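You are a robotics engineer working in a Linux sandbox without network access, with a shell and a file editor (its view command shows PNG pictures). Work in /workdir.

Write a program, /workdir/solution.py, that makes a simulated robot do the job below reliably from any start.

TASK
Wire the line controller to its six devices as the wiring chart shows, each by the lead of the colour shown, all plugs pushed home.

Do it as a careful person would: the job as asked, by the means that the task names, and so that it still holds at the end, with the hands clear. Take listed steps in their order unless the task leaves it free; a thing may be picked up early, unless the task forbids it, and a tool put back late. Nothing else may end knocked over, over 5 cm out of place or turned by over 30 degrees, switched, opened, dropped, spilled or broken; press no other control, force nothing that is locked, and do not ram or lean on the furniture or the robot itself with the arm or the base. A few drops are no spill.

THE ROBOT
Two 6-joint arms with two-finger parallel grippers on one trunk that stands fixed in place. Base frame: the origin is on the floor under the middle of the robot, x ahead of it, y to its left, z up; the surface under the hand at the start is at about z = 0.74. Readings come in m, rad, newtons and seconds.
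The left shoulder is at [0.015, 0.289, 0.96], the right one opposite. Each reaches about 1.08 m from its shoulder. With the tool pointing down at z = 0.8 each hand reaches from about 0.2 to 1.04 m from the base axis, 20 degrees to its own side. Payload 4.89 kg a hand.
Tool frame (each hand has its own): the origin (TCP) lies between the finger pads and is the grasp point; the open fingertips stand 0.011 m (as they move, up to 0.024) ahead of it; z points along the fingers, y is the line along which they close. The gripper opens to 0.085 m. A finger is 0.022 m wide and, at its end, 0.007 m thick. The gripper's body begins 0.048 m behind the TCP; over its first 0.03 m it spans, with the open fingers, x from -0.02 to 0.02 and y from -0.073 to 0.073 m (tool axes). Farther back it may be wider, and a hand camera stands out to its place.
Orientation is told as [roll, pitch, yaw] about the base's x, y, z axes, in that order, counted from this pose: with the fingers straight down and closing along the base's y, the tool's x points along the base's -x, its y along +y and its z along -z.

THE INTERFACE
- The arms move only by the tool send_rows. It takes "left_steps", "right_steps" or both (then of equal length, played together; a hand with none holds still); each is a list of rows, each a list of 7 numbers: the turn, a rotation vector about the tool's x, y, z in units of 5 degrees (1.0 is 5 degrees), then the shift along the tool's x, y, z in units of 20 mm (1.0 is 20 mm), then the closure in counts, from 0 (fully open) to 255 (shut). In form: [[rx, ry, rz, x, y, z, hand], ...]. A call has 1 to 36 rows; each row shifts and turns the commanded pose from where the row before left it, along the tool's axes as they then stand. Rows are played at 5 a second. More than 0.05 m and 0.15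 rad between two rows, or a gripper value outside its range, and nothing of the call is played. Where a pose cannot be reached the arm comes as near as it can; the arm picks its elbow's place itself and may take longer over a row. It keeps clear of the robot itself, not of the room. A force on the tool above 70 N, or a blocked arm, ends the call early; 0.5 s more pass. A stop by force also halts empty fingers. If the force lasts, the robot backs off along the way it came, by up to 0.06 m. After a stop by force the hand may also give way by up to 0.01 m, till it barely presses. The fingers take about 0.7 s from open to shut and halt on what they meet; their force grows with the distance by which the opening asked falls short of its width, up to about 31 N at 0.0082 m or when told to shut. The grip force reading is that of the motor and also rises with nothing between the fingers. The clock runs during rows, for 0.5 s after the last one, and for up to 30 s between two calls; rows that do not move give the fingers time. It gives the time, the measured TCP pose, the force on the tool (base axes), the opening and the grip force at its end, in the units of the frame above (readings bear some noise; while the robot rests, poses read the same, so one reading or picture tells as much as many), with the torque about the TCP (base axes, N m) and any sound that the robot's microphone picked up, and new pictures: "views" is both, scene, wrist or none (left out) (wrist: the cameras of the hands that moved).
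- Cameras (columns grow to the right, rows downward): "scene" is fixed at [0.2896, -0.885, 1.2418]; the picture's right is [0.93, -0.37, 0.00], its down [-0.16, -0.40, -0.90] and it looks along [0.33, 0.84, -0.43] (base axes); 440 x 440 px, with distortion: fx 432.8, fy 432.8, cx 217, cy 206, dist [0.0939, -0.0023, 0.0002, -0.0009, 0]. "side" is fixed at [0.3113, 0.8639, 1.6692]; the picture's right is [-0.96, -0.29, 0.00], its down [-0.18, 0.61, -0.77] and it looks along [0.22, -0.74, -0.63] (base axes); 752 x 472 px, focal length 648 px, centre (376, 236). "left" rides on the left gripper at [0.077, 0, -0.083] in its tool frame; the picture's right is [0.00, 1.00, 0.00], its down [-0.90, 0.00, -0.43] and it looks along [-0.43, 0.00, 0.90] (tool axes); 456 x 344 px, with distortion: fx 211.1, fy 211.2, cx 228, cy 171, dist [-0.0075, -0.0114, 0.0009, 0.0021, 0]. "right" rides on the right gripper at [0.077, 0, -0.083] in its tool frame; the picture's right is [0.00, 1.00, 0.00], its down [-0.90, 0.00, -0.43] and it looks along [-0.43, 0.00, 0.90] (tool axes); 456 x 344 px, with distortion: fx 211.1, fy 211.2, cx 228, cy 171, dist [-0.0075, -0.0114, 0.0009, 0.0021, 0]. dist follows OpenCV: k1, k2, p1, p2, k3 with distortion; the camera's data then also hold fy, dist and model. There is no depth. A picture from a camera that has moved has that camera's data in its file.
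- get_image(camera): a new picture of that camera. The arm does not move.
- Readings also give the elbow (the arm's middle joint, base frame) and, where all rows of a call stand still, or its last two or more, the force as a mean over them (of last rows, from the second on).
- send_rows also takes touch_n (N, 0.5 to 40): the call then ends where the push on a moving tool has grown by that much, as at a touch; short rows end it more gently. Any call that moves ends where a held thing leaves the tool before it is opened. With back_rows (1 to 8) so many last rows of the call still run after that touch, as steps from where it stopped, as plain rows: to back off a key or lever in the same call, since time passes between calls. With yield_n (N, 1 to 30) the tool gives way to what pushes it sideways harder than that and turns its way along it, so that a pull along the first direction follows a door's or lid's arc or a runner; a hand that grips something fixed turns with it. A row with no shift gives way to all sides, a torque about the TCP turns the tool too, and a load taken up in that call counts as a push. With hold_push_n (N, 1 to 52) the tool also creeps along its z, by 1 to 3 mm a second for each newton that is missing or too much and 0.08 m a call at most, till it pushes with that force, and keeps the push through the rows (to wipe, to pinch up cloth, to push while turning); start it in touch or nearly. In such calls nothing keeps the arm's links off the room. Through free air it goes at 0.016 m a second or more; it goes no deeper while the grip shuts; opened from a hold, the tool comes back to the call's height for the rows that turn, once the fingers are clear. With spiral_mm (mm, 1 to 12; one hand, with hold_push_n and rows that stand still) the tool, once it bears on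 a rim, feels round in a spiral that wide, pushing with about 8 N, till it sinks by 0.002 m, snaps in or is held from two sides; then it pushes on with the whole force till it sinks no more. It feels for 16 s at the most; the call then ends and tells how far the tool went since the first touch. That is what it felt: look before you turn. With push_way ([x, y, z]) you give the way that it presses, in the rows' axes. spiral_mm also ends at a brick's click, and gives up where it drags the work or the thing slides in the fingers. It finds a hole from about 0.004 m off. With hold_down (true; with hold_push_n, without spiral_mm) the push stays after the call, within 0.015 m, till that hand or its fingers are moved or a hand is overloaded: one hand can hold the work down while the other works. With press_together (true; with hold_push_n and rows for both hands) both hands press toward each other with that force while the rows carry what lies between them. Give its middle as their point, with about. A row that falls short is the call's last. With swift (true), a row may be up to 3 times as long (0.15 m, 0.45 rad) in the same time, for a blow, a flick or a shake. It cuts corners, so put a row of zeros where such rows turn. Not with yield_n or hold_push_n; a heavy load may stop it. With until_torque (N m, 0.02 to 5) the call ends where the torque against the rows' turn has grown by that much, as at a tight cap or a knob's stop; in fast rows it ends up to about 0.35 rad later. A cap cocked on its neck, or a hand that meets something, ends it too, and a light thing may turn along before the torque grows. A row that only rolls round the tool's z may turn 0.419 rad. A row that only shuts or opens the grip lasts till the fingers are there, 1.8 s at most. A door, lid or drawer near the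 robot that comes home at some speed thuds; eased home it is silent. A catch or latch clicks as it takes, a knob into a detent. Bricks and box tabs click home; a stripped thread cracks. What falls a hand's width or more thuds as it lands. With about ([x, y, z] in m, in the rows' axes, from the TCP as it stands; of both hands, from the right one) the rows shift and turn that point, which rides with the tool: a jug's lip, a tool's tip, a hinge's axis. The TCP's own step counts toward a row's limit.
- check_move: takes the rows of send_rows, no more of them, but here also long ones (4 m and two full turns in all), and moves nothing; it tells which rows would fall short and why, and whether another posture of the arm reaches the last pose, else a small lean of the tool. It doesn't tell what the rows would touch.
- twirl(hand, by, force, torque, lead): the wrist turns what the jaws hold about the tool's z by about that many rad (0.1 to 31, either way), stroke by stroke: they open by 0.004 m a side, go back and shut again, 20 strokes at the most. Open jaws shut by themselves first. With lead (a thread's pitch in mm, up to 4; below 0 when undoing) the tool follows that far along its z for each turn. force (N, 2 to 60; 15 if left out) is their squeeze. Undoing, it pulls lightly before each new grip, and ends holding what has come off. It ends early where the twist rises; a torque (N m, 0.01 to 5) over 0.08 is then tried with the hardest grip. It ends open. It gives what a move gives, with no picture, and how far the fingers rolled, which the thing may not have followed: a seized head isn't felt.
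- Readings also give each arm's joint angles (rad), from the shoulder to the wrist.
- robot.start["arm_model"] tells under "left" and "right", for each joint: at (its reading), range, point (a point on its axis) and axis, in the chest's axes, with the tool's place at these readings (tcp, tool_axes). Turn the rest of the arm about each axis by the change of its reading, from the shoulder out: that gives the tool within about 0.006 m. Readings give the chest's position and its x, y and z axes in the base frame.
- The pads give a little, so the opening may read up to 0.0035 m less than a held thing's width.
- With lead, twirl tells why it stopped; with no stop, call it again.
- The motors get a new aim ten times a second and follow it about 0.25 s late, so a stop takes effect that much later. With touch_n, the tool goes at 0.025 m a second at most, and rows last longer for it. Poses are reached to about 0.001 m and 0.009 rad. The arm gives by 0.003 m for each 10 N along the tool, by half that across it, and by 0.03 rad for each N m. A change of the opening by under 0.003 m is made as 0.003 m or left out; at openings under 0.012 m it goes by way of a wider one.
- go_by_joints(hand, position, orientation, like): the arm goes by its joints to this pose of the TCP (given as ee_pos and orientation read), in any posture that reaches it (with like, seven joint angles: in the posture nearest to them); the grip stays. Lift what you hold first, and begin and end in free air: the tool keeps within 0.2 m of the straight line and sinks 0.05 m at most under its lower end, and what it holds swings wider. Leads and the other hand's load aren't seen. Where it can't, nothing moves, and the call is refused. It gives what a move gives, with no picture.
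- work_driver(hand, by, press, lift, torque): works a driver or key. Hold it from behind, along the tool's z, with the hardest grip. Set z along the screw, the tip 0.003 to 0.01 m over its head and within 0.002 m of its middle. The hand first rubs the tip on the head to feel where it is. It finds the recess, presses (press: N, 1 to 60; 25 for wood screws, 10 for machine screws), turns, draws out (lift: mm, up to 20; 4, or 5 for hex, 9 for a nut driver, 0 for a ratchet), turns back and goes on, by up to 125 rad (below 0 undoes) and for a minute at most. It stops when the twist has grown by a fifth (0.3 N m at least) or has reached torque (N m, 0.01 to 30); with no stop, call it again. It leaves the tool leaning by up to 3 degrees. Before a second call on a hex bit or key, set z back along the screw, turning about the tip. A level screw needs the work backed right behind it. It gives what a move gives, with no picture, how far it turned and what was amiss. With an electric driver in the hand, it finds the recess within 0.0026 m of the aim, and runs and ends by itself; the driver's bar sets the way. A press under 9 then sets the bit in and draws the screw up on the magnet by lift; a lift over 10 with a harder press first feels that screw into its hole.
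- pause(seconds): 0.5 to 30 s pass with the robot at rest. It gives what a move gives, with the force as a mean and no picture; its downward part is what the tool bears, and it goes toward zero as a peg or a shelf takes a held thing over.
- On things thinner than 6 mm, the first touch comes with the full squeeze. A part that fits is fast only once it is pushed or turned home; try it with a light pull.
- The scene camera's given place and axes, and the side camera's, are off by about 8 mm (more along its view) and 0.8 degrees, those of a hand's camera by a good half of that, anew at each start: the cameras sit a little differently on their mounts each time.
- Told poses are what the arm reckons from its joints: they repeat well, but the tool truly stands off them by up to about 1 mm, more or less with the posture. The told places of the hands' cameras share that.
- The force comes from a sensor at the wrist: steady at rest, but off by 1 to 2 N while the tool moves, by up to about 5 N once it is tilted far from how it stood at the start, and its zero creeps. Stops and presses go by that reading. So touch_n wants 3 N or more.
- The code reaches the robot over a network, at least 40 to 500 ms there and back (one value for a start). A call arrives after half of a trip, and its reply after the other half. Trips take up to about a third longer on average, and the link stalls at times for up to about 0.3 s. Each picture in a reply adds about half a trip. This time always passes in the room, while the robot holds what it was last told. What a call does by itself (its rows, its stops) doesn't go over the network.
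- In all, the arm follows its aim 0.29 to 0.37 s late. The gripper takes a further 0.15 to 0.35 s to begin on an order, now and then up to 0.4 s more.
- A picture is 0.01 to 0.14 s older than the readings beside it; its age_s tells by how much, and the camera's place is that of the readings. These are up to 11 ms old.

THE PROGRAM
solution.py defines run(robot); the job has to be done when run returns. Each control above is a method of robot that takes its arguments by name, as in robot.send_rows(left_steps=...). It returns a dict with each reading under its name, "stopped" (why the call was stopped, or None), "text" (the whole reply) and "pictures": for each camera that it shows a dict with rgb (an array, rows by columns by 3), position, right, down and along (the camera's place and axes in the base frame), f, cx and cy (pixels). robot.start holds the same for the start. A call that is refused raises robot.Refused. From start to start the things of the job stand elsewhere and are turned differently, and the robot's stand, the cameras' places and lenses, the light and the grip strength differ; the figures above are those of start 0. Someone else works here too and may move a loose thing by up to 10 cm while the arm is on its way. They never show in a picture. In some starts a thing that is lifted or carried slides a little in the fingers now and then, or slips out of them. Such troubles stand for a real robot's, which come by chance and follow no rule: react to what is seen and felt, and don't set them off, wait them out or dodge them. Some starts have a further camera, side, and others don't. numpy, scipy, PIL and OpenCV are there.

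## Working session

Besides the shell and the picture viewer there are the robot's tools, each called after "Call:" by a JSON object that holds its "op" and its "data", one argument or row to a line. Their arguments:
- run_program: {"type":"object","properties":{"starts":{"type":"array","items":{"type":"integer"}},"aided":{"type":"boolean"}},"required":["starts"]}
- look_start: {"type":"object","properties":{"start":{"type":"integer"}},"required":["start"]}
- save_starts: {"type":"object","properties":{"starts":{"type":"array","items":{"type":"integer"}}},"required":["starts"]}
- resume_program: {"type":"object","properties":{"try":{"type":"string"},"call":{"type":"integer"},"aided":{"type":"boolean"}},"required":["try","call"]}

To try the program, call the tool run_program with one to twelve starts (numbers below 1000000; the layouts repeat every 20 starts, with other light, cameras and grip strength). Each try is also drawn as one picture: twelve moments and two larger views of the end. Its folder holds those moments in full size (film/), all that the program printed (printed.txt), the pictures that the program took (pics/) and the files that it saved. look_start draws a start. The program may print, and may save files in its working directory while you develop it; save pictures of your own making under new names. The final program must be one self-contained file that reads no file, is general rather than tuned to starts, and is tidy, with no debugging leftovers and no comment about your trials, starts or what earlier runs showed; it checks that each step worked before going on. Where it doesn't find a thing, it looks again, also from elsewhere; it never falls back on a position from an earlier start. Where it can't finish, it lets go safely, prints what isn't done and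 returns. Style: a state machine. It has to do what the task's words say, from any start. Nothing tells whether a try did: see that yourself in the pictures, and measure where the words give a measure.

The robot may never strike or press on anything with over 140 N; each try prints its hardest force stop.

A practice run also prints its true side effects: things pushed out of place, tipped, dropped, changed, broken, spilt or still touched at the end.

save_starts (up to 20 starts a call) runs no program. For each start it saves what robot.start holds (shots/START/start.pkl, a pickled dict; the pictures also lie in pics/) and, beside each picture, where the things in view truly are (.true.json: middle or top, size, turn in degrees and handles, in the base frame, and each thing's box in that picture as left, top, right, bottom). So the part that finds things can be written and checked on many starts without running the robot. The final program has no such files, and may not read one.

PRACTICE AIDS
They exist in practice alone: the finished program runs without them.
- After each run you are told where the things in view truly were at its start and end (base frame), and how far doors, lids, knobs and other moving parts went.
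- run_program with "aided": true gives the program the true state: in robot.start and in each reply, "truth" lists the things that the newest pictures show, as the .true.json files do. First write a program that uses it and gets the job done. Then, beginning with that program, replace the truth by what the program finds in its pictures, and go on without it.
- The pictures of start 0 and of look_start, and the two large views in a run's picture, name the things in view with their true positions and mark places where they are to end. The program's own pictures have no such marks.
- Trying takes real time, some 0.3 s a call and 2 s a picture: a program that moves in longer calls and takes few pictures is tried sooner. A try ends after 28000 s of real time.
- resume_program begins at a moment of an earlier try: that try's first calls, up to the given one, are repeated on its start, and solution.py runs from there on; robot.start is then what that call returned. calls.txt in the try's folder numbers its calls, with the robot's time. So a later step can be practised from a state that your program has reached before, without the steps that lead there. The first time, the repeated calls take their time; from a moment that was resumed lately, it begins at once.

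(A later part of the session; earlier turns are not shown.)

```bash
cd /workdir && cat src/f_arm.py; cat dev/hooks.py
```

```text
# ---------------------------------------------------------------- the arms

SLANT = np.radians(45)
OPEN, AJAR, NARROW, SHUT = 0, 175, 194, 255
FINGERTIP = np.array([0.0, 0.0, 0.024])
FINGER_CORNER = np.array([-0.011, 0.0, 0.024])


class Mishap(Exception):
    """A move did not go as planned."""


class Pose:
    """A pose of the tool, which never rolls sideways."""

    def __init__(self, place, yaw=0.0, tilt=0.0):
        self.place, self.yaw, self.tilt = np.array(place, float), float(yaw), float(tilt)
        self.axes = tool_axes(yaw, tilt)

    @classmethod
    def putting(cls, point, at, yaw, tilt):
        """The pose that puts a point of the tool's frame at a place."""
        return cls(at - tool_axes(yaw, tilt) @ point, yaw, tilt)

    @classmethod
    def looking(cls, target, distance, yaw, tilt, rise=0.22):
        """The pose whose camera has the target rise radians off its axis, on the side away from the fingers."""
        ray = np.array([-np.sin(0.445 - rise), 0.0, np.cos(0.445 - rise)])
        return cls.putting(CAMERA_AT + distance * ray, target, yaw, tilt)

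    def shifted(self, shift):
        return Pose(self.place + shift, self.yaw, self.tilt)

    def raised(self, height):
        return self.shifted(height * UP)

    def turned(self, point, angle):
        """The pose swung about the upright line through a point of the tool's frame."""
        return Pose.putting(point, self.place + self.axes @ point, self.yaw + angle, self.tilt)

    def toward(self, other, share):
        return Pose(*((1 - share) * mine + share * its for mine, its in
                      ((self.place, other.place), (self.yaw, other.yaw), (self.tilt, other.tilt))))


class Arm:
    def __init__(self, name, start):
        self.name, self.side = name, SIDE[name]
        self.shoulder = np.array(start['chest position']) + start['arm_model'][name]['point'][0]
        self.rest = Pose([0.36, 0.60 * self.side, BENCH_Z + 0.34])
        self.camera, self.board, self.grip, self.held = Camera(), None, OPEN, None
        self.read(start)
        self.take_bearings(turn_too=True)

    def read(self, reply):
        self.place = np.array(reply[self.name + '_ee_pos'])
        self.axes = Rotation.from_euler('xyz', reply[self.name + '_orientation']).as_matrix() @ DOWN
        self.force = np.array(reply[self.name + '_wrist_force'])
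        self.gap = reply[self.name + '_finger_gap']

    def take_bearings(self, turn_too):
        """Count the next rows from where the tool really stands."""
        if turn_too:
            yaw = np.arctan2(-self.axes[0, 1], self.axes[1, 1])
            self.aim = Pose(self.place, yaw, np.arctan2(self.axes[2, 0], -self.axes[2, 2]))
            self.aim.axes = self.axes
        self.aim = copy.copy(self.aim)
        self.aim.place = self.place

    def reaches(self, *poses):
        for pose in poses:
            fingers = pose.axes[:, 2]
            wrist = pose.place - 0.242 * fingers - self.shoulder
            radius = np.hypot(*wrist[:2])
            if radius < 0.25 or wrist[0] < 0.12 or np.hypot(wrist[0], wrist[1] + 2 * self.shoulder[1]) < 0.35:
                return False
            plane = bearing(wrist) + self.side * np.arcsin(0.127 / radius)
            normal = heading(plane + np.pi / 2)
            span = np.linalg.norm(wrist - (wrist @ normal) * normal - 0.1 * unit(np.cross(fingers, normal)))
            if not 0.2 < span < 0.805 or abs(pose.yaw - plane) > 2.6:
                return False
        return True

    def first_in_reach(self, poses):
        return next((pose for pose in poses if self.reaches(pose)), None)

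    def rows(self, waypoints, step, gentle):
        """Rows through the waypoints; gentle ones gather and lose speed, so that a hanging lead hardly swings."""
        rows = []
        for goal in waypoints:
            origin = self.aim
            turn = np.hypot(goal.yaw - origin.yaw, goal.tilt - origin.tilt)
            count = max(np.linalg.norm(goal.place - origin.place) / step, turn / 0.13, 1)
            shares = np.linspace(0, 1, 1 + int(np.ceil(count * (1.58 if gentle else 1))))[1:]
            for share in (1 - np.cos(np.pi * shares)) / 2 if gentle else shares:
                pose = origin.toward(goal, share)
                twist = Rotation.from_matrix(self.aim.axes.T @ pose.axes).as_rotvec(degrees=True) / 5
                shift = self.aim.axes.T @ (pose.place - self.aim.place) / 0.02
                rows.append([*map(float, twist), *map(float, shift), self.grip])
                self.aim = pose
        return rows

    def protrusion(self):
        """How far the held plug's pin stands out beyond the fingers."""
        return (self.held.along(TO_TIP) - FINGER_CORNER * [-1, 1, 1]) @ self.held.way

    def grips(self, thing):
        return 0.001 < self.gap < 0.0095 if isinstance(thing, Cord) else 0.0098 < self.gap < 0.0137


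class Rig:
    """The robot: plays rows for one hand or both, and takes pictures."""

    def __init__(self, robot):
        self.robot = robot
        self.arms = [Arm(name, robot.start) for name in HANDS]
        self.sounds = ''

    def play(self, moves, step=0.045, gentle=False, still=0, pushing=False, **options):
        """Move each arm through its waypoints; tells whether the call ended at a touch."""
        rows = {arm: arm.rows(waypoints, step, gentle) for arm, waypoints in moves.items()}
        count = max(map(len, rows.values())) + still
        for arm in rows:
            rows[arm] += [[0.0] * 6 + [arm.grip]] * (count - len(rows[arm]))
        for first in range(0, count, 36):
            try:
                reply = self.robot.send_rows(**{arm.name + '_steps': rows[arm][first:first + 36] for arm in rows}, **options)
            except self.robot.Refused as refusal:
                for arm in rows:
                    arm.take_bearings(turn_too=True)
                raise Mishap(refusal) from None
            self.listen(reply)
            for arm in self.arms:
                arm.read(reply)
            trace(self, moves, reply)  # DEV
            if reply['stopped']:
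                touched = 'touch_n' in options and 'as was asked' in reply['stopped']
                for arm in self.arms:
                    arm.take_bearings(turn_too=not (touched and arm in rows))
                if touched:
                    return True
                raise Mishap(reply['stopped'])
        for arm in rows:
            short = np.linalg.norm(arm.place - arm.aim.place) > 0.015
            if short or not pushing:
                arm.take_bearings(turn_too=Rotation.from_matrix(arm.axes.T @ arm.aim.axes).magnitude() > 0.012)
            if short:
                raise Mishap(f'the {arm.name} hand fell short')
        return False

    def listen(self, reply):
        self.sounds += ' '.join(line for line in reply['text'].splitlines() if 'heard' in line)

    def heard(self, sound):
        return sound in self.sounds

    def forget(self, sound):
        self.sounds = self.sounds.replace(sound, '')

    def go(self, arm, *waypoints, **options):
        return self.play({arm: waypoints}, **options)

    def set_grip(self, arm, grip):
        arm.grip = grip
        self.go(arm, still=4)

    def view(self, arm):
        reply = self.robot.get_image(camera=arm.name)
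        self.listen(reply)
        keep(self, arm, reply)  # DEV
        return View(reply['pictures'][arm.name], arm.camera, arm.gap)

    def view_from(self, arm, *waypoints):
        self.go(arm, *waypoints, still=2)
        return self.view(arm)





import pickle, time, io, base64, zlib, traceback, os
np.set_printoptions(suppress=True, linewidth=200, precision=4)
LOG, CLOCK, CALLS = [], [0.0], [0]
PEEK = __PEEK__
RESUME = __RESUME__
LOGF = open('log.txt', 'w')
def debug(*a): print(f'[{CLOCK[0]:.0f}]', *a, file=LOGF, flush=True)
class Counted:
    def __init__(self, robot): self._r = robot
    def __getattr__(self, name):
        f = getattr(self._r, name)
        if name in ('start', 'Refused'): return f
        def call(**k):
            CALLS[0] += 1
            r = f(**k); CLOCK[0] = r.get('clock', CLOCK[0])
            return r
        return call
def trace(rig, moves, reply):
    extra = [l for l in reply['text'].split('\n') if l and not l.startswith(('left', 'right', 'clock', 'chest'))]
    for arm in moves:
        print(f"   #{CALLS[0]} {reply['clock']:.1f} {arm.name[0]} {arm.place} y{np.degrees(arm.aim.yaw):.0f} t{np.degrees(arm.aim.tilt):.0f} e{((arm.place - arm.aim.place) * 1000).round(1)} F{arm.force} g{arm.gap}", (reply['stopped'] or '')[:60], [e[:300] for e in extra if not e.startswith('stop')] or '', file=LOGF, flush=True)
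def keep(rig, arm, reply):
    picture = dict(reply['pictures'][arm.name])
    entry = dict(arm=arm.name, picture=picture, gap=arm.gap, mount=arm.camera.mount, balance=arm.camera.balance, level=arm.camera.level, clock=CLOCK[0], place=arm.place, axes=arm.axes,
                 held=arm.held and (arm.held.colour, arm.held.centre, arm.held.way), board=arm.board and [*arm.board.origin, arm.board.yaw], truth=reply.get('truth'), call=CALLS[0])
    LOG.append(entry)
    debug('view', CALLS[0])
def peek(job, name):
    if PEEK:
        cam = 'side' if 'side' in job.rig.robot.start.get('pictures', {}) else 'scene'
        r = job.rig.robot.get_image(camera=cam)
        debug('peek', name, CALLS[0])
class P(pickle.Pickler):
    def persistent_id(self, obj):
        if isinstance(obj, type) and obj.__module__ == Job.__module__ and globals().get(obj.__name__) is obj: return obj.__name__
        if isinstance(obj, Counted): return 'ROBOT'
        if isinstance(obj, View): return 'NONE'
class U(pickle.Unpickler):
    def persistent_load(self, key): return None if key == 'NONE' else globals()[key]
STATES = {}
def note_state(job, state):
    debug('==', state.__name__, job.wire and job.wire.colour, job.arm and job.arm.name, 'call', CALLS[0])
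    if job.bench is not None and state.__name__ in ('find_plug', 'line_up', 'unplug', 'finish', 'inspect', 'plan_work', 'carry_to_device', 'carry_to_port', 'lay_out'):
        buf = io.BytesIO(); P(buf).dump((job, state.__name__)); STATES.setdefault(CALLS[0], zlib.compress(buf.getvalue(), 1))
def begin(robot):
    global ROBOT, RESUME
    ROBOT = Counted(robot)
    if RESUME:
        RESUME = min(RESUME, key=lambda r: abs(r[2] - robot.start['clock']))
        CALLS[0] = RESUME[0]
        job, name = U(io.BytesIO(zlib.decompress(base64.b64decode(RESUME[1])))).load()
        for w in job.wires: w.__dict__.setdefault('failures', 0); w.__dict__.setdefault('layings', [])
        return job, getattr(job, name)
    job = Job(ROBOT)
    return job, job.find_board
def dump(job):
    pickle.dump(LOG, open('log.pkl', 'wb')); pickle.dump(STATES, open('states.pkl', 'wb'))
    print('END', round(CLOCK[0]), 'filled', sorted(job.bench.filled) if job.bench else None, 'looks', [w.looks for w in job.wires])
def note_press(job, depth, rest):
    arm, seat = job.arm, job.seat
    debug('press', job.socket(), round(depth, 4), 'tip', ((arm.place - seat.place) @ turn_z(seat.yaw) * 1000).round(1), 'F', ((arm.force - rest) @ turn_z(seat.yaw)).round(1), 'snap' in job.rig.sounds)
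```

```bash
cd /workdir && sed -n 1,320p src/h_job.py
```

```text
# ---------------------------------------------------------------- the job

SAFE_HEIGHT, HANG_HEIGHT, TWIST = 0.22, 0.52, 0.22
MOST_LOOKS, MOST_PUSHES, MOST_MISHAPS = 24, 5, 40
INSPECTION = ((0.0, -0.6), (0.5, -0.6), (0.5, -0.3), (0.0, -0.3), (-0.5, -0.3), (-0.5, -0.6), (-0.9, -0.6), (0.9, -0.6))
SEARCH = [np.zeros(3)] + [0.0028 * heading(np.pi * k / 3) for k in (3, 0, 2, 5, 1, 4)]
# Ways down with a hanging lead: the share of the way gone, the height, and the share of the hand's turn.
LAYING = ((0.0, 0.38, 0.0), (0.3, 0.33, 0.4), (0.6, 0.24, 0.8), (0.8, 0.13, 1.0), (0.9, 0.06, 1.0), (0.94, 0.025, 1.0),
          (1.0, 0.018, 1.0))
TRAILING = ((0.0, 0.33, 0.0), (0.35, 0.29, 0.0), (0.65, 0.24, 0.3), (0.85, 0.19, 0.7), (0.95, 0.14, 1.0))


class GiveUp(Exception):
    """The job cannot be finished."""


class Wire:
    """One row of the chart. Its device's socket is filled first, then its port."""

    def __init__(self, port, colour, device):
        self.colour, self.device, self.port = colour, device, 6 + port
        self.looks, self.failures, self.layings = 0, 0, []


class Job:
    """The state machine: each state does one step, checks it, and returns the next state."""

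    def __init__(self, robot):
        self.rig = Rig(robot)
        self.arms = self.rig.arms
        self.port_arm = self.arms[1]
        self.board = self.bench = self.wire = self.arm = self.plug = self.grasp = self.seat = self.tail = None
        self.fruitless = self.pushes = self.mishaps = 0
        self.seats, self.unseen = {}, None
        self.board_views, self.wires, self.to_park, self.sightings, self.misses = [], [], [], [], []

    # -- getting to know the bench

    def find_board(self):
        for x in (0.62, 0.74, 0.50):
            self.rig.play({arm: [Pose.looking(np.array([x, 0.24 * arm.side, BENCH_Z]), 0.38, 0.0, 0.1)]
                           for arm in self.arms}, still=2)
            self.board = spot_board([self.rig.view(arm) for arm in self.arms])
            if self.board:
                return self.measure_board
        raise GiveUp('the board was not found')

    def measure_board(self):
        stands = [(0.09, 1.2, 0.0), (0.09, -0.3, -0.55), (-0.09, -0.8, 0.0), (-0.09, 0.5, -0.55), (0.0, 0.9, -0.5),
                  (0.0, 0.0, 0.15), (0.0, -0.3, -0.3), (0.05, 0.8, 0.1), (-0.05, 0.2, -0.1)]
        for arm in self.arms:
            self.use(arm)
            views, arm.board = [], None
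            for offset, turn, tilt in stands:
                target = self.board.to_base([0.06, offset * arm.side, PORT_TOP])
                yaw = bearing(target - arm.shoulder) + turn * arm.side
                pose = arm.first_in_reach(Pose.looking(target, 0.26, yaw, tilt - lean) for lean in (0.0, 0.2, 0.4))
                if arm.board is None and pose:
                    views.append(self.rig.view_from(arm, pose))
                    arm.board = calibrate(views, self.board) if len(views) > 4 else None
            if arm.board is None:
                raise GiveUp(f'the {arm.name} camera did not make out the sockets')
            balance_colours(views, arm.board)
            self.board, self.board_views = arm.board, views
        return self.study_chart

    def study_chart(self):
        target = self.board.to_base([0.27, 0.02, 0.12])
        for distance in (0.33, 0.38, 0.30):
            view = self.rig.view_from(self.arm, Pose.looking(target, distance, self.board.yaw, -0.85, rise=0.26))
            chart = locate_chart(view, self.board)
            if chart is None:
                continue
            target = chart.to_base(chart_spots((0,), (60,)).mean(axis=(0, 1)))
            rows = read_chart(view, chart, self.board_views, self.board)
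            if rows:
                self.wires = [Wire(port, *row) for port, row in enumerate(rows)]
                self.bench = Bench(self.board, chart)
                print('chart:', ', '.join(f'port {w.port - 5} {w.colour} to device {w.device + 1}' for w in self.wires))
                return self.plan_work
        raise GiveUp('the chart could not be read')

    def plan_work(self):
        """Leads that lie across the board go aside first."""
        self.scan(list(COLOURS))
        for wire in self.wires[1:]:
            loops = [[plug.along(-back) for back in (0.05, 0.1, 0.15, 0.2)] for plug in self.sightings
                     if plug.colour == wire.colour]
            if loops and within(self.board.to_local(np.mean(loops, axis=0)), PLATE, 0.005).any():
                self.to_park.append(wire)
        debug('park', [w.colour for w in self.to_park])  # DEV
        return self.next_plug

    # -- taking a plug

    def next_plug(self):
        """The ports are filled in their order, since the hand needs the room over the later ones."""
        waiting = [wire for wire in self.to_park + self.wires
                   if wire.looks < MOST_LOOKS and wire.port > max(self.bench.filled, default=0)]
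        if self.rig.heard('pop') or (not waiting and self.unseen is None):
            return self.inspect
        if not waiting:
            return self.finish
        if self.wire is not waiting[0]:
            self.wire, self.fruitless = waiting[0], 0
        return self.unplug if self.tethered() and (self.fruitless > 3 or len(self.wire.layings) > 5) else self.find_plug

    def find_plug(self):
        """Look closely at the likeliest place of the lead, and choose the best grasp there."""
        self.wire.looks += 1
        self.fruitless += 1
        if not self.seen_plugs():
            self.scan([self.wire.colour])
        if not self.seen_plugs():
            return self.next_plug
        hint = max(self.seen_plugs(), key=lambda plug: plug.score - self.missed(plug))
        self.use(min(self.arms, key=lambda arm: (not self.suits(arm, hint), np.linalg.norm(hint.centre - arm.shoulder))))
        view = self.look_at(hint)
        options = [(cost + self.missed(thing, grasp.tilt) + 30 * max(0.0, -self.bench.clearance(grasp)), thing, grasp)
                   for cost, thing, grasp in self.grasps(view, hint) if self.arm.reaches(grasp, grasp.raised(0.1))]
        debug('option', [(type(p).__name__, round(g.tilt, 1), round(float(c), 2)) for c, p, g in sorted(options, key=lambda o: o[0])[:4]])  # DEV
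        if not options:
            self.misses.append((hint, 0.0))
            return self.next_plug
        _, self.plug, self.grasp = min(options, key=lambda option: option[0])
        return self.take_cord if isinstance(self.plug, Cord) else self.take_plug

    def take_plug(self):
        """Measure the plug from aside and once more from just above, then close on it."""
        arm, first, grasp = self.arm, self.plug, self.grasp
        arm.grip = NARROW
        standoff = grasp.shifted(0.03 * UP - 0.04 * grasp.axes[:, 2])
        asides = [standoff.shifted(0.05 * UP + across * grasp.axes[:, 1]) for across in (0.15, -0.15)]
        asides.sort(key=lambda pose: -np.linalg.norm(pose.place - self.board.to_base([0.15, 0.0, 0.0])))
        asides = [pose for pose in asides if arm.reaches(pose) and self.bench.clearance(pose) > 0.02]
        views = [self.rig.view_from(arm, pose) for pose in asides[:1]] + [self.rig.view_from(arm, standoff.raised(0.04), standoff)]
        plug, pitch = fit_lying_plug(views, first.colour, first.centre, FROM_TWO_SIDES if asides else FROM_ABOVE[1:], bearing(first.way))
        debug('second look', ((plug.centre - first.centre)[:2] * 1000).round(1), round(np.degrees(np.cross(first.way, plug.way)[2]), 1), round(plug.score, 2), 'p', round(np.degrees(pitch)), len(views))  # DEV
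        if plug.score < 0.6:
            return self.give_way
        self.plug = plug
        self.grasp = Pose.putting((first.centre - grasp.place) @ grasp.axes, plug.centre,
                                  grasp.yaw + np.cross(first.way, plug.way)[2], grasp.tilt)
        raised = 0.0012 + max(1.5 * np.sin(pitch), -0.5 * np.sin(pitch)) * HALF_BODY
        if not self.close_on(0.0025 if grasp.tilt else 0.0055, raised if grasp.tilt and not -0.12 < pitch < 0.02 else 0.0):
            return self.give_way
        if grasp.tilt == 0:
            return self.lay_out
        return self.carry_to_port if self.tethered() else self.carry_to_device

    def take_cord(self):
        self.arm.grip = NARROW
        self.rig.go(self.arm, self.grasp.raised(0.1))
        return self.lay_out if self.close_on(0.002) else self.give_way

    def give_way(self):
        """Note a grasp that did not work, and rise from it."""
        self.misses.append((self.plug, self.grasp.tilt))
        self.let_go()
        return self.next_plug

    def unplug(self):
        """The free plug cannot be had where it lies: draw its twin out of the device again, to trail the lead anew."""
        arm, seat, plug = self.seats[self.wire.device]
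        self.use(arm)
        self.wire.looks += 1
        self.wire.layings = []
        arm.grip = AJAR
        back = seat.shifted(-0.07 * seat.axes[:, 2])
        self.rig.go(arm, *self.way_to(arm, back.raised(0.13)), back)
        self.rig.go(arm, seat, step=0.008)
        self.rig.set_grip(arm, SHUT)
        if arm.gap < 0.0137:
            self.bench.filled.remove(self.wire.device)
        if not arm.grips(plug):
            self.withdraw()
            return self.find_plug
        self.take_up(plug)
        self.rig.go(arm, seat.raised(0.03), step=0.004, still=2)
        self.rig.forget('pop')
        return self.carry_to_device

    # -- carrying it

    def lay_out(self):
        """Lay the held plug where it can be taken at a slant, and a loose lead straight behind it."""
        arm = self.arm
        plug, pose, aloft = self.place_to_lay()
        whole = not isinstance(arm.held, Cord)
        self.wire.layings.append(plug.centre)
        if self.tethered():
            near = pose.shifted(-0.08 * plug.way)
            self.rig.go(arm, arm.aim.raised(0.12), near.raised(0.16), near.raised(0.07), step=0.035, still=2)
            if self.rig.go(arm, pose.raised(0.018), step=0.005, touch_n=4):
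                pose = pose.shifted((arm.place - pose.place) * [1, 1, 0] - 0.015 * plug.way)
                self.rig.go(arm, pose.raised(0.018))
        else:
            self.hoist(aloft)
            self.rig.go(arm, *descent(aloft, pose, LAYING), step=0.03)
        self.rig.go(arm, pose.raised(-0.006), step=0.002, touch_n=4)
        self.rig.go(arm, arm.aim.raised(0.001))
        self.let_go()
        peek(self, 'laid')  # DEV
        if whole:
            self.sightings.append(plug)
        if self.wire in self.to_park:
            self.to_park.remove(self.wire)
        return self.next_plug

    def carry_to_device(self):
        """Let the lead hang, and trail its other plug to a bare place before the board."""
        path, self.tail = self.route(self.arm)
        self.hoist(path[0])
        self.rig.go(self.arm, *path[1:], step=0.03)
        peek(self, 'trailed')  # DEV
        return self.line_up

    def carry_to_port(self):
        """Lift the plug over its twin, so that the slack falls between the devices and the controller."""
        arm, seat = self.arm, self.port_pose()
        apex = seat.shifted(arm.board.to_base(SOCKETS[self.wire.device]) - arm.board.to_base(SOCKETS[self.wire.port]))
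        apex = arm.first_in_reach(apex.raised(height) for height in (0.27, 0.22, 0.17)) or apex.raised(0.13)
        self.rig.go(arm, arm.aim.raised(0.10), apex, seat.raised(0.13), step=0.035)
        peek(self, 'lifted')  # DEV
        return self.line_up

    # -- plugging it in

    def line_up(self):
        """See how the plug sits in the fingers; one that has slid too far back is laid down and taken anew."""
        arm = self.arm
        if self.rig.heard('pop') and self.tethered():
            return self.lay_out
        mouth, yaw = arm.board.to_base(SOCKETS[self.socket()]), arm.aim.yaw
        view = self.rig.view_from(arm, Pose.putting(arm.held.along(TO_TIP), mouth + 0.04 * UP - 0.013 * heading(yaw), yaw, -SLANT))
        arm.held.centre = arm.held.along(slide_in_fingers(view, self.held_plug()) or 0.0)
        self.seat = Pose.putting(arm.held.along(TO_TIP), mouth, yaw, -SLANT)
        debug('protrusion', round(arm.protrusion() * 1000, 1))  # DEV
        return self.sweep if arm.protrusion() > 0.0105 else self.lay_out

    def sweep(self):
        """Set the pin down beside the socket and sweep cords off it: in a ring, and after each failed push along a new line."""
        arm, seat = self.arm, self.seat
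        path = [-0.013 * heading(seat.yaw + turn) for turn in np.linspace(0, 2 * np.pi, 9)]
        if self.wire.failures:
            way = heading(seat.yaw + 2.4 * self.wire.failures)
            reach = next((far for far in (0.045, 0.035, 0.025) if self.bench.clearance(seat.shifted(far * way)) > 0.004), 0.015)
            path = [-0.013 * way, reach * way, reach * way + 0.02 * UP, 0.02 * UP]
        self.rig.go(arm, seat.shifted(path[0] + 0.007 * UP), step=0.015)
        if not self.rig.go(arm, seat.shifted(path[0] - 0.006 * UP), step=0.001, touch_n=4):
            debug('note no floor')  # DEV
            return self.lay_out
        floor = seat.raised(arm.place[2] - seat.place[2] + 0.0005)
        debug('floor', True, round((floor.place - seat.place)[2] * 1000, 1))  # DEV
        self.rig.go(arm, *(floor.shifted(shift) for shift in path), seat.raised(0.002), step=0.006, still=3)
        self.rig.view(arm)  # DEV
        self.seat = seat.shifted((seat.axes - arm.axes) @ arm.held.along(TO_TIP))
        return self.push_in

    def push_in(self):
        """Feel for the hole, right the plug against it, and push until it snaps."""
        arm, seat = self.arm, self.seat
        rest = arm.force  # DEV
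        self.rig.forget('snap')
        for shift in SEARCH:
            aim = seat.shifted(turn_z(seat.yaw) @ shift)
            debug('try', shift * 1000)  # DEV
            self.rig.go(arm, aim.raised(0.002), aim.raised(-0.0055), step=0.002, still=3, pushing=True)
            note_press(self, 0.0055, rest)  # DEV
            if aim.place[2] - arm.place[2] > 0.0015:
                break
            self.rig.go(arm, aim.raised(0.002), step=0.004)
        else:
            return self.back_off
        self.rig.go(arm, aim.raised(-0.009), aim.toward(seat, 1.3).raised(-0.009), step=0.002, pushing=True)
        for pose in (seat.raised(-0.016), seat.raised(-0.0185), aim.raised(-0.0185)):
            self.wriggle(pose)
            note_press(self, seat.place[2] - pose.place[2], rest)  # DEV
            if self.rig.heard('snap'):
                return self.press_home
        return self.back_off

    def back_off(self):
        """After a push that failed: lift the plug and swing it aside, so that the slack falls anew; in the end, take it anew."""
        arm, seat = self.arm, self.seat
        self.pushes += 1
        self.wire.failures += 1
        self.rig.go(arm, arm.aim.raised(seat.place[2] + 0.008 - arm.aim.place[2]), step=0.004)
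        self.rig.view(arm)  # DEV
        peek(self, 'failed')  # DEV
        aside = self.board.axes @ [-0.05, 0.04 * (-1) ** self.pushes, 0.0]
        self.rig.go(arm, seat.raised(0.09), seat.shifted(aside + 0.16 * UP), seat.raised(0.09))
        return self.line_up if self.pushes < MOST_PUSHES else self.lay_out

    def press_home(self):
        """A plug snaps a little short of home: take it higher up, clear of any cord under the fingers, and press again."""
        arm = self.arm
        rise = max(0.002, 0.017 - arm.protrusion())
        self.ease()
        self.rig.set_grip(arm, NARROW)
        self.rig.go(arm, arm.aim.raised(rise), step=0.004)
        rest, z0 = arm.force, arm.place[2]  # DEV
        self.rig.set_grip(arm, SHUT)
        arm.held.centre = arm.held.along(rise)
        self.wriggle(arm.aim.raised(-0.007))
        debug('home', ((arm.place - self.seat.place - rise * UP) @ turn_z(self.seat.yaw) * 1000).round(1), ((arm.force - rest) @ turn_z(self.seat.yaw)).round(1), 'sank', round((z0 - arm.place[2]) * 1000, 1), arm.gap)  # DEV
        self.ease()
        return self.leave_plug

    def leave_plug(self):
        arm, index = self.arm, self.socket()
        self.bench.filled.add(index)
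        self.wire.failures, self.wire.layings = 0, []
        self.seats[index], self.unseen = (arm, arm.aim, arm.held), None
        self.withdraw()
        peek(self, 'left')  # DEV
        if index == self.wire.device:
            self.sightings.append(self.tail)
        return self.next_plug
```

```bash
cd /workdir && sed -n 321,620p src/h_job.py
```

```text
    # -- checking, and ending

    def inspect(self):
        """Look at the board from several sides for the plugs that were put in; after a pop, those not seen are out."""
        arm, filled = self.port_arm, self.bench.filled
        self.use(arm)
        arm.grip = OPEN
        unseen = {index: wire.colour for wire in self.wires for index in (wire.device, wire.port) if index in filled}
        for turn, tilt in INSPECTION:
            pose = Pose.looking(self.board.to_base([0.06, -0.06 * turn, 0.07]), 0.25, self.board.yaw + turn, tilt)
            if unseen and arm.reaches(pose):
                view = self.rig.view_from(arm, *self.way_to(arm, pose))
                unseen = {index: colour for index, colour in unseen.items()
                          if not stands_in(view, arm.board.to_base(SOCKETS[index]), colour)}
        debug('note unseen', unseen)  # DEV
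        if self.rig.heard('pop'):
            filled.difference_update(unseen)
        self.rig.forget('pop')
        self.unseen = unseen
        return self.next_plug

    def recover(self):
        """After a mishap: draw back a little, then lay down what is still in the hand, or rise and look again."""
        self.mishaps += 1
        if self.mishaps > MOST_MISHAPS:
            raise GiveUp('the hands could not move freely')
        if self.bench is None:
            return self.find_board
        arm = self.arm
        way = unit(arm.rest.place - arm.place + 0.001 * UP) if arm.place[2] > BENCH_Z + 0.15 else UP
        self.rig.go(arm, arm.aim.shifted(0.04 * way), step=0.01, still=3)
        if arm.held and arm.grips(arm.held):
            return self.lay_out
        self.let_go()
        self.sightings = []
        return self.next_plug

    def finish(self):
        """Set down what is still in the hand, clear both hands, and tell what is not done."""
        arm = self.arm
        with contextlib.suppress(Mishap):
            if arm and arm.held:
                low = Pose(self.board.to_base([-0.17, 0.0, 0.08]), arm.aim.yaw, arm.aim.tilt)
                self.rig.go(arm, *self.way_to(arm, low))
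                self.rig.go(arm, low.raised(-0.07), step=0.004, touch_n=4)
                self.let_go()
            self.use(None)
        if not self.wires:
            print('not done: no lead is plugged in')
        for wire in self.wires:
            for end, index in (('device', wire.device), ('port', wire.port)):
                if index not in self.bench.filled:
                    print(f'not done: the {wire.colour} lead is not in its {end}')
                elif self.unseen is None or index in self.unseen:
                    print(f'unsure: the {wire.colour} lead snapped into its {end}, but was not seen there afterwards')
        print(f'{len(self.bench.filled) if self.bench else 0} of {len(SOCKETS)} plugs are home')

    # -- moves that the states share

    def use(self, arm):
        """Make one arm the working one, and send the other out of its way."""
        idle = [other for other in self.arms if other is not arm and np.linalg.norm(other.place - other.rest.place) > 0.02]
        if idle:
            self.rig.play({other: self.way_to(other, other.rest) for other in idle})
        self.arm = arm

    @staticmethod
    def way_to(arm, pose):
        """Waypoints to a pose that pass over everything on the bench."""
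        lifts = [max(0.0, BENCH_Z + SAFE_HEIGHT - end.place[2]) for end in (arm.aim, pose)]
        if np.linalg.norm(arm.place - pose.place) < 0.12:
            return [pose]
        return [end.raised(lift) for end, lift in zip((arm.aim, pose), lifts) if lift > 0.01] + [pose]

    def close_on(self, slack, raised=0.0):
        """Come down to the bench round the chosen plug or cord and close on it; tells whether it is held.

        A plug whose cord holds its rear up is taken that much higher and then pressed flat.
        """
        arm, grasp = self.arm, self.grasp
        self.rig.go(arm, grasp.raised(0.018))
        self.rig.go(arm, grasp.raised(-0.006), step=0.002, touch_n=4)
        landed = arm.aim
        height = landed.place[2] - grasp.place[2]
        debug('touch at', round(height * 1000, 1))  # DEV
        if height > slack:
            return False
        self.rig.go(arm, landed.raised(0.0005 + raised), step=0.004)
        self.rig.set_grip(arm, SHUT)
        if raised and arm.grips(self.plug):
            self.rig.go(arm, landed.raised(-0.009), step=0.003, still=2, pushing=True)
            debug('note flat', round((arm.place - landed.place)[2] * 1000, 1), arm.force)  # DEV
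            self.rig.go(arm, landed.raised(max(0.0, arm.place[2] - landed.place[2]) + 0.0005), step=0.004)
        if not arm.grips(self.plug):
            debug('note gap', arm.gap)  # DEV
            return False
        self.plug.centre[2] += height
        self.take_up(self.plug.seen_from(Pose(arm.place, landed.yaw, landed.tilt)))
        debug('held', arm.held.centre, arm.held.way, arm.gap)  # DEV
        self.rig.view_from(arm, arm.aim.raised(0.03))  # DEV
        return True

    def wriggle(self, pose):
        """Push on to a pose while twisting the plug to and fro, on the side with more room; a plain push may jam."""
        arm, tip = self.arm, self.arm.held.along(TO_TIP)
        twist = max((TWIST, -TWIST), key=lambda angle: (arm.reaches(pose.turned(tip, angle)),
                                                        self.bench.clearance(pose.turned(tip, angle))))
        strokes = [arm.aim.toward(pose, min(1, k / 3)).turned(tip, twist * (k % 2)) for k in range(1, 7)]
        self.rig.go(arm, *strokes, step=0.003, still=3, pushing=True)

    def ease(self):
        """Take the load off the hand."""
        self.rig.go(self.arm, self.arm.aim.shifted(self.arm.place - self.arm.aim.place))

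    def take_up(self, held):
        self.arm.held, self.fruitless, self.pushes = held, 0, 0
        self.sightings = [plug for plug in self.sightings if plug.colour != held.colour]

    def withdraw(self):
        """Open the fingers and leave a socket."""
        arm = self.arm
        self.rig.set_grip(arm, AJAR)
        arm.held = None
        back = arm.aim.shifted(-0.07 * arm.aim.axes[:, 2])
        self.rig.go(arm, back, back.raised(0.13), step=0.03)

    def let_go(self):
        arm = self.arm
        self.rig.set_grip(arm, NARROW)
        arm.held = None
        self.rig.go(arm, arm.aim.raised(max(0.01, BENCH_Z + 0.14 - arm.place[2])))

    def hoist(self, aloft):
        """Lift the held lead clear of everything, then carry it over to a pose."""
        arm = self.arm
        spots = [aloft.toward(arm.aim, share).place for share in (1.0, 0.8, 0.6, 0.3, 0.0)]
        above = next(filter(None, (held_aloft(arm, spot, HANG_HEIGHT, arm.aim.yaw) for spot in spots)), aloft)
        self.rig.go(arm, arm.aim.raised(0.12), above)
        self.rig.go(arm, aloft, gentle=True, still=2)
        peek(self, 'aloft')  # DEV

    def scan(self, colours):
        """Look the bench over with both hands, from other places each time; failing its plugs, note a loose lead's cord."""
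        self.sightings = [plug for plug in self.sightings if plug.colour not in colours]
        aside, looks = 0.07 * heading(2.4 * self.fruitless) * (self.fruitless > 1), []
        for x in (0.0, -0.2):
            for arm in self.arms:
                arm.grip = OPEN
            poses = {arm: Pose.looking(self.board.to_base(aside + [x, 0.27 * arm.side, 0.0]), 0.34, 0.0, 0.15) for arm in self.arms}
            self.rig.play({arm: self.way_to(arm, pose) for arm, pose in poses.items()}, still=2)
            for arm in self.arms:
                view = self.rig.view(arm)
                self.bench.note(view)
                area = (max(x - 0.22, BENCH_AREA[0]), x + 0.28, *((-0.08, 0.46) if arm.side > 0 else (-0.62, 0.08)))
                self.sightings += lying_plugs(view, self.bench, arm.board, colours, area)
                looks.append((view, self.bench, arm.board, colours[0], area))
        self.sightings = distinct(self.sightings)
        if self.wire and not self.seen_plugs() and not self.tethered():
            self.sightings += [cord for look in looks for cord in lying_cords(*look)]
        debug('scan', [(p.colour, p.centre[:2].round(3).tolist(), round(float(p.score), 2)) for p in self.sightings[:14]])  # DEV

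    def look_at(self, hint):
        """Look closely at where a plug was seen, and note the plugs of its colour that lie there now."""
        arm = self.arm
        yaw = upright_grasp(hint).yaw
        poses = [Pose.looking(hint.centre, 0.24, turn * yaw, tilt) for tilt in (0.2, -0.1, -0.4) for turn in (1, 0)]
        arm.grip = OPEN
        view = self.rig.view_from(arm, *self.way_to(arm, arm.first_in_reach(poses) or poses[-1]))
        self.bench.note(view)
        self.sightings = [plug for plug in self.sightings
                          if plug.colour != hint.colour or np.linalg.norm(plug.centre - hint.centre) > 0.1]
        self.sightings += lying_plugs(view, self.bench, arm.board, [hint.colour], self.round_about(hint))
        return view

    # -- judging what can be done

    def tethered(self):
        return self.wire.device in self.bench.filled

    def socket(self):
        return self.wire.port if self.tethered() else self.wire.device

    def round_about(self, hint):
        x, y, _ = self.board.to_local(hint.centre)
        return x - 0.14, x + 0.14, y - 0.14, y + 0.14

    def grasps(self, view, hint):
        """The ways to take the lead near a hint, with their costs: a plug at a slant, a plug from above, or its cord."""
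        near = [plug for plug in self.seen_plugs() if np.linalg.norm(plug.centre - hint.centre) < 0.06]
        for plug in near:
            for grasp in [upright_grasp(plug)] + [slanted_grasp(plug)] * self.suits(self.arm, plug):
                grasp, clutter = finger_room(view, plug, grasp)
                yield (4 * clutter if grasp.tilt else 0.5 + 1.5 * clutter) - plug.score, plug, grasp
        if not self.tethered() and (near or isinstance(hint, Cord)):
            for cord in lying_cords(view, self.bench, self.arm.board, hint.colour, self.round_about(hint)):
                offset = hint.centre - cord.centre
                cord.way *= np.copysign(1, offset @ cord.way)
                if all(np.linalg.norm(cord.centre - plug.centre) > 0.04 for plug in self.seen_plugs()):
                    yield 0.75 - cord.score + 3 * np.linalg.norm(offset), cord, upright_grasp(cord)

    def seen_plugs(self):
        return [plug for plug in self.sightings if plug.colour == self.wire.colour]

    def missed(self, plug, tilt=None):
        """A penalty for the grasps that have failed at this place."""
        return 0.6 * sum(np.linalg.norm(plug.centre - other.centre) < 0.01 and tilt in (None, tried) for other, tried in self.misses)

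    def held_plug(self):
        arm = self.arm
        return Plug(arm.held.colour, arm.place + arm.axes @ arm.held.centre, arm.axes @ arm.held.way)

    def suits(self, arm, plug):
        """Whether this arm can take the plug at a slant as it lies, and put it in."""
        return self.wire not in self.to_park and self.can_slant(arm, plug) and (
            arm is self.port_arm if self.tethered() else self.route(arm) is not None)

    def can_slant(self, arm, plug):
        grasp = slanted_grasp(plug)
        return bool(abs(grasp.yaw) < 2.0 and arm.reaches(grasp, grasp.raised(0.12)) and self.bench.clearance(grasp) > 0.006)

    def port_pose(self):
        """At a port the hand leans along the row, over the ports that are still empty."""
        board = self.port_arm.board
        return Pose.putting(FINGERTIP, board.to_base(SOCKETS[self.wire.port] + 0.02 * UP), board.yaw + np.pi / 2, -SLANT)

    def route(self, arm):
        """The arm's way to the device, and where the lead's other plug comes to lie; None if there is no way."""
        socket, options = arm.board.to_base(SOCKETS[self.wire.device] * [1, 1, 0]), []
        first_yaw = self.board.yaw - arm.side * 1.9
        ends = [Pose.putting(FINGERTIP, socket + (DEVICE_TOP + 0.018) * UP, self.board.yaw - arm.side * turn, -SLANT)
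                for turn in (0.6, 0.5, 0.4, 0.3)]
        end = next((end for end in ends if self.bench.clearance(end) > 0), ends[-1])
        for angle in np.radians([10, 20, 30, 40, 50]):
            way = heading(self.board.yaw + np.pi + arm.side * angle)
            tail = Plug(self.wire.colour, socket + PLUG_RADIUS * UP + 0.28 * way, way)
            aloft = Pose.putting(FINGERTIP, socket + 0.34 * way - 0.07 * heading(first_yaw) + 0.48 * UP, first_yaw, -SLANT)
            path = [aloft, *descent(aloft, end, TRAILING)]
            if arm.reaches(*path, end) and self.can_slant(self.port_arm, tail):
                clutter = self.bench.clutter(beside(tail.centre, way, stencil(range(-60, 81, 5), range(-40, 41, 5)))).mean()
                options.append((5 * clutter + abs(angle - 0.6) / 3, path, tail))
        return min(options, key=lambda option: option[0])[1:] if options else None

    def place_to_lay(self):
        """A bare place for the held plug: the plug there, the hand's pose there, and its pose over the lead's far end."""
        arm, parking = self.arm, self.wire in self.to_park
        centres, ways, costs = self.places_on_tether() if self.tethered() else self.places_for_lead(parking)
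        costs += 8 * self.bench.clutter(beside(centres, ways, stencil(range(-50, 41, 6), range(-36, 37, 6)))).mean(axis=1)
        costs += 0.1 * sum(np.linalg.norm(centres - earlier, axis=1) < 0.08 for earlier in self.wire.layings)
        tilt = np.arctan2(arm.held.way[2], abs(arm.held.way[0])) * np.sign(arm.held.way[0])
        for choice in np.argsort(costs)[:(costs < 100).sum()]:
            plug = Plug(self.wire.colour, centres[choice], ways[choice])
            sprung = Plug(plug.colour, plug.along(-0.04), plug.way)
            pose = Pose.putting(arm.held.centre, plug.centre, bearing(-np.sign(arm.held.way[0]) * plug.way), tilt)
            aloft = pose.raised(0.12) if self.tethered() else held_aloft(arm, plug.along(-0.40), HANG_HEIGHT - 0.03, pose.yaw)
            if not (aloft and arm.reaches(pose, aloft, *descent(aloft, pose, LAYING)) and self.bench.clearance(pose) > 0.01):
                continue
            if parking or any(self.suits(other, plug) and self.can_slant(other, sprung) for other in self.arms):
                debug('lay at', plug.centre, round(np.degrees(bearing(plug.way))), round(costs[choice], 2))  # DEV
                return plug, pose, aloft
        raise GiveUp('there is no room to lay a lead down')

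    def places_on_tether(self):
        """Places, ways and costs for a plug whose twin is in; a cord that keeps pulling it back is drawn out farther, then aside."""
        angles, radii, skews = map(np.ravel, np.meshgrid(np.radians(range(120, 241, 10)), (0.24, 0.27, 0.30, 0.33), (-0.9, 0, 0.9)))
        centres = self.board.to_base(SOCKETS[self.wire.device] * [1, 1, 0] + PLUG_RADIUS * UP + radii[:, None] * heading(angles))
        count = len(self.wire.layings)
        costs = 0.2 * np.abs(angles - np.pi) + 5 * np.abs(radii - 0.25 - 0.04 * (count % 3))
        return centres, heading(self.board.yaw + angles + skews), costs + np.abs(skews) * (1 if count < 3 else -1)

    def places_for_lead(self, parking):
        """Places, ways and costs for a plug with its whole lead laid out behind it."""
        spots = self.board.to_base(grid((-0.32, -0.04, -0.52, 0.38), PLUG_RADIUS, 0.02).reshape(-1, 3))
        ways = heading(np.repeat(np.radians(range(75, 286, 15)), len(spots)))
        centres = np.resize(spots, ways.shape)
        lanes = beside(centres, ways, stencil(range(-440, -20, 6), (-15, 0, 15)))
        local = self.board.to_local(lanes)
        barred = within(local, PLATE, 0.02) | (local[..., 0] > 0.17) | (local[..., 0] < -0.36) | (within(local, BEFORE_BOARD) & parking)
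        costs = 100.0 * barred.any(axis=1) + 3 * self.bench.clutter(lanes).mean(axis=1)
        costs += 3 * self.bench.clutter(beside(centres, ways, stencil(range(-450, -370, 8), range(-32, 33, 8)))).mean(axis=1)
        if parking:
            return centres, ways, costs + within(local, BEFORE_BOARD, 0.09).mean(axis=1)
        return centres, ways, costs + 0.3 * np.linalg.norm(centres - self.board.to_base([-0.22, 0.0, 0.0]), axis=1)


def run(robot):
    job = Job(robot)
    state = job.find_board
    while state:
        note_state(job, state)  # DEV
        try:
            state = state()
        except Mishap as mishap:
            print('mishap:', mishap)
            state = job.recover
        except GiveUp as reason:
            print('giving up:', reason)
            state = job.finish
    dump(job)  # DEV
```

```bash
cd /workdir && python dev/build.py dev && cp -r src src_027
```

```text
1492 lines
```

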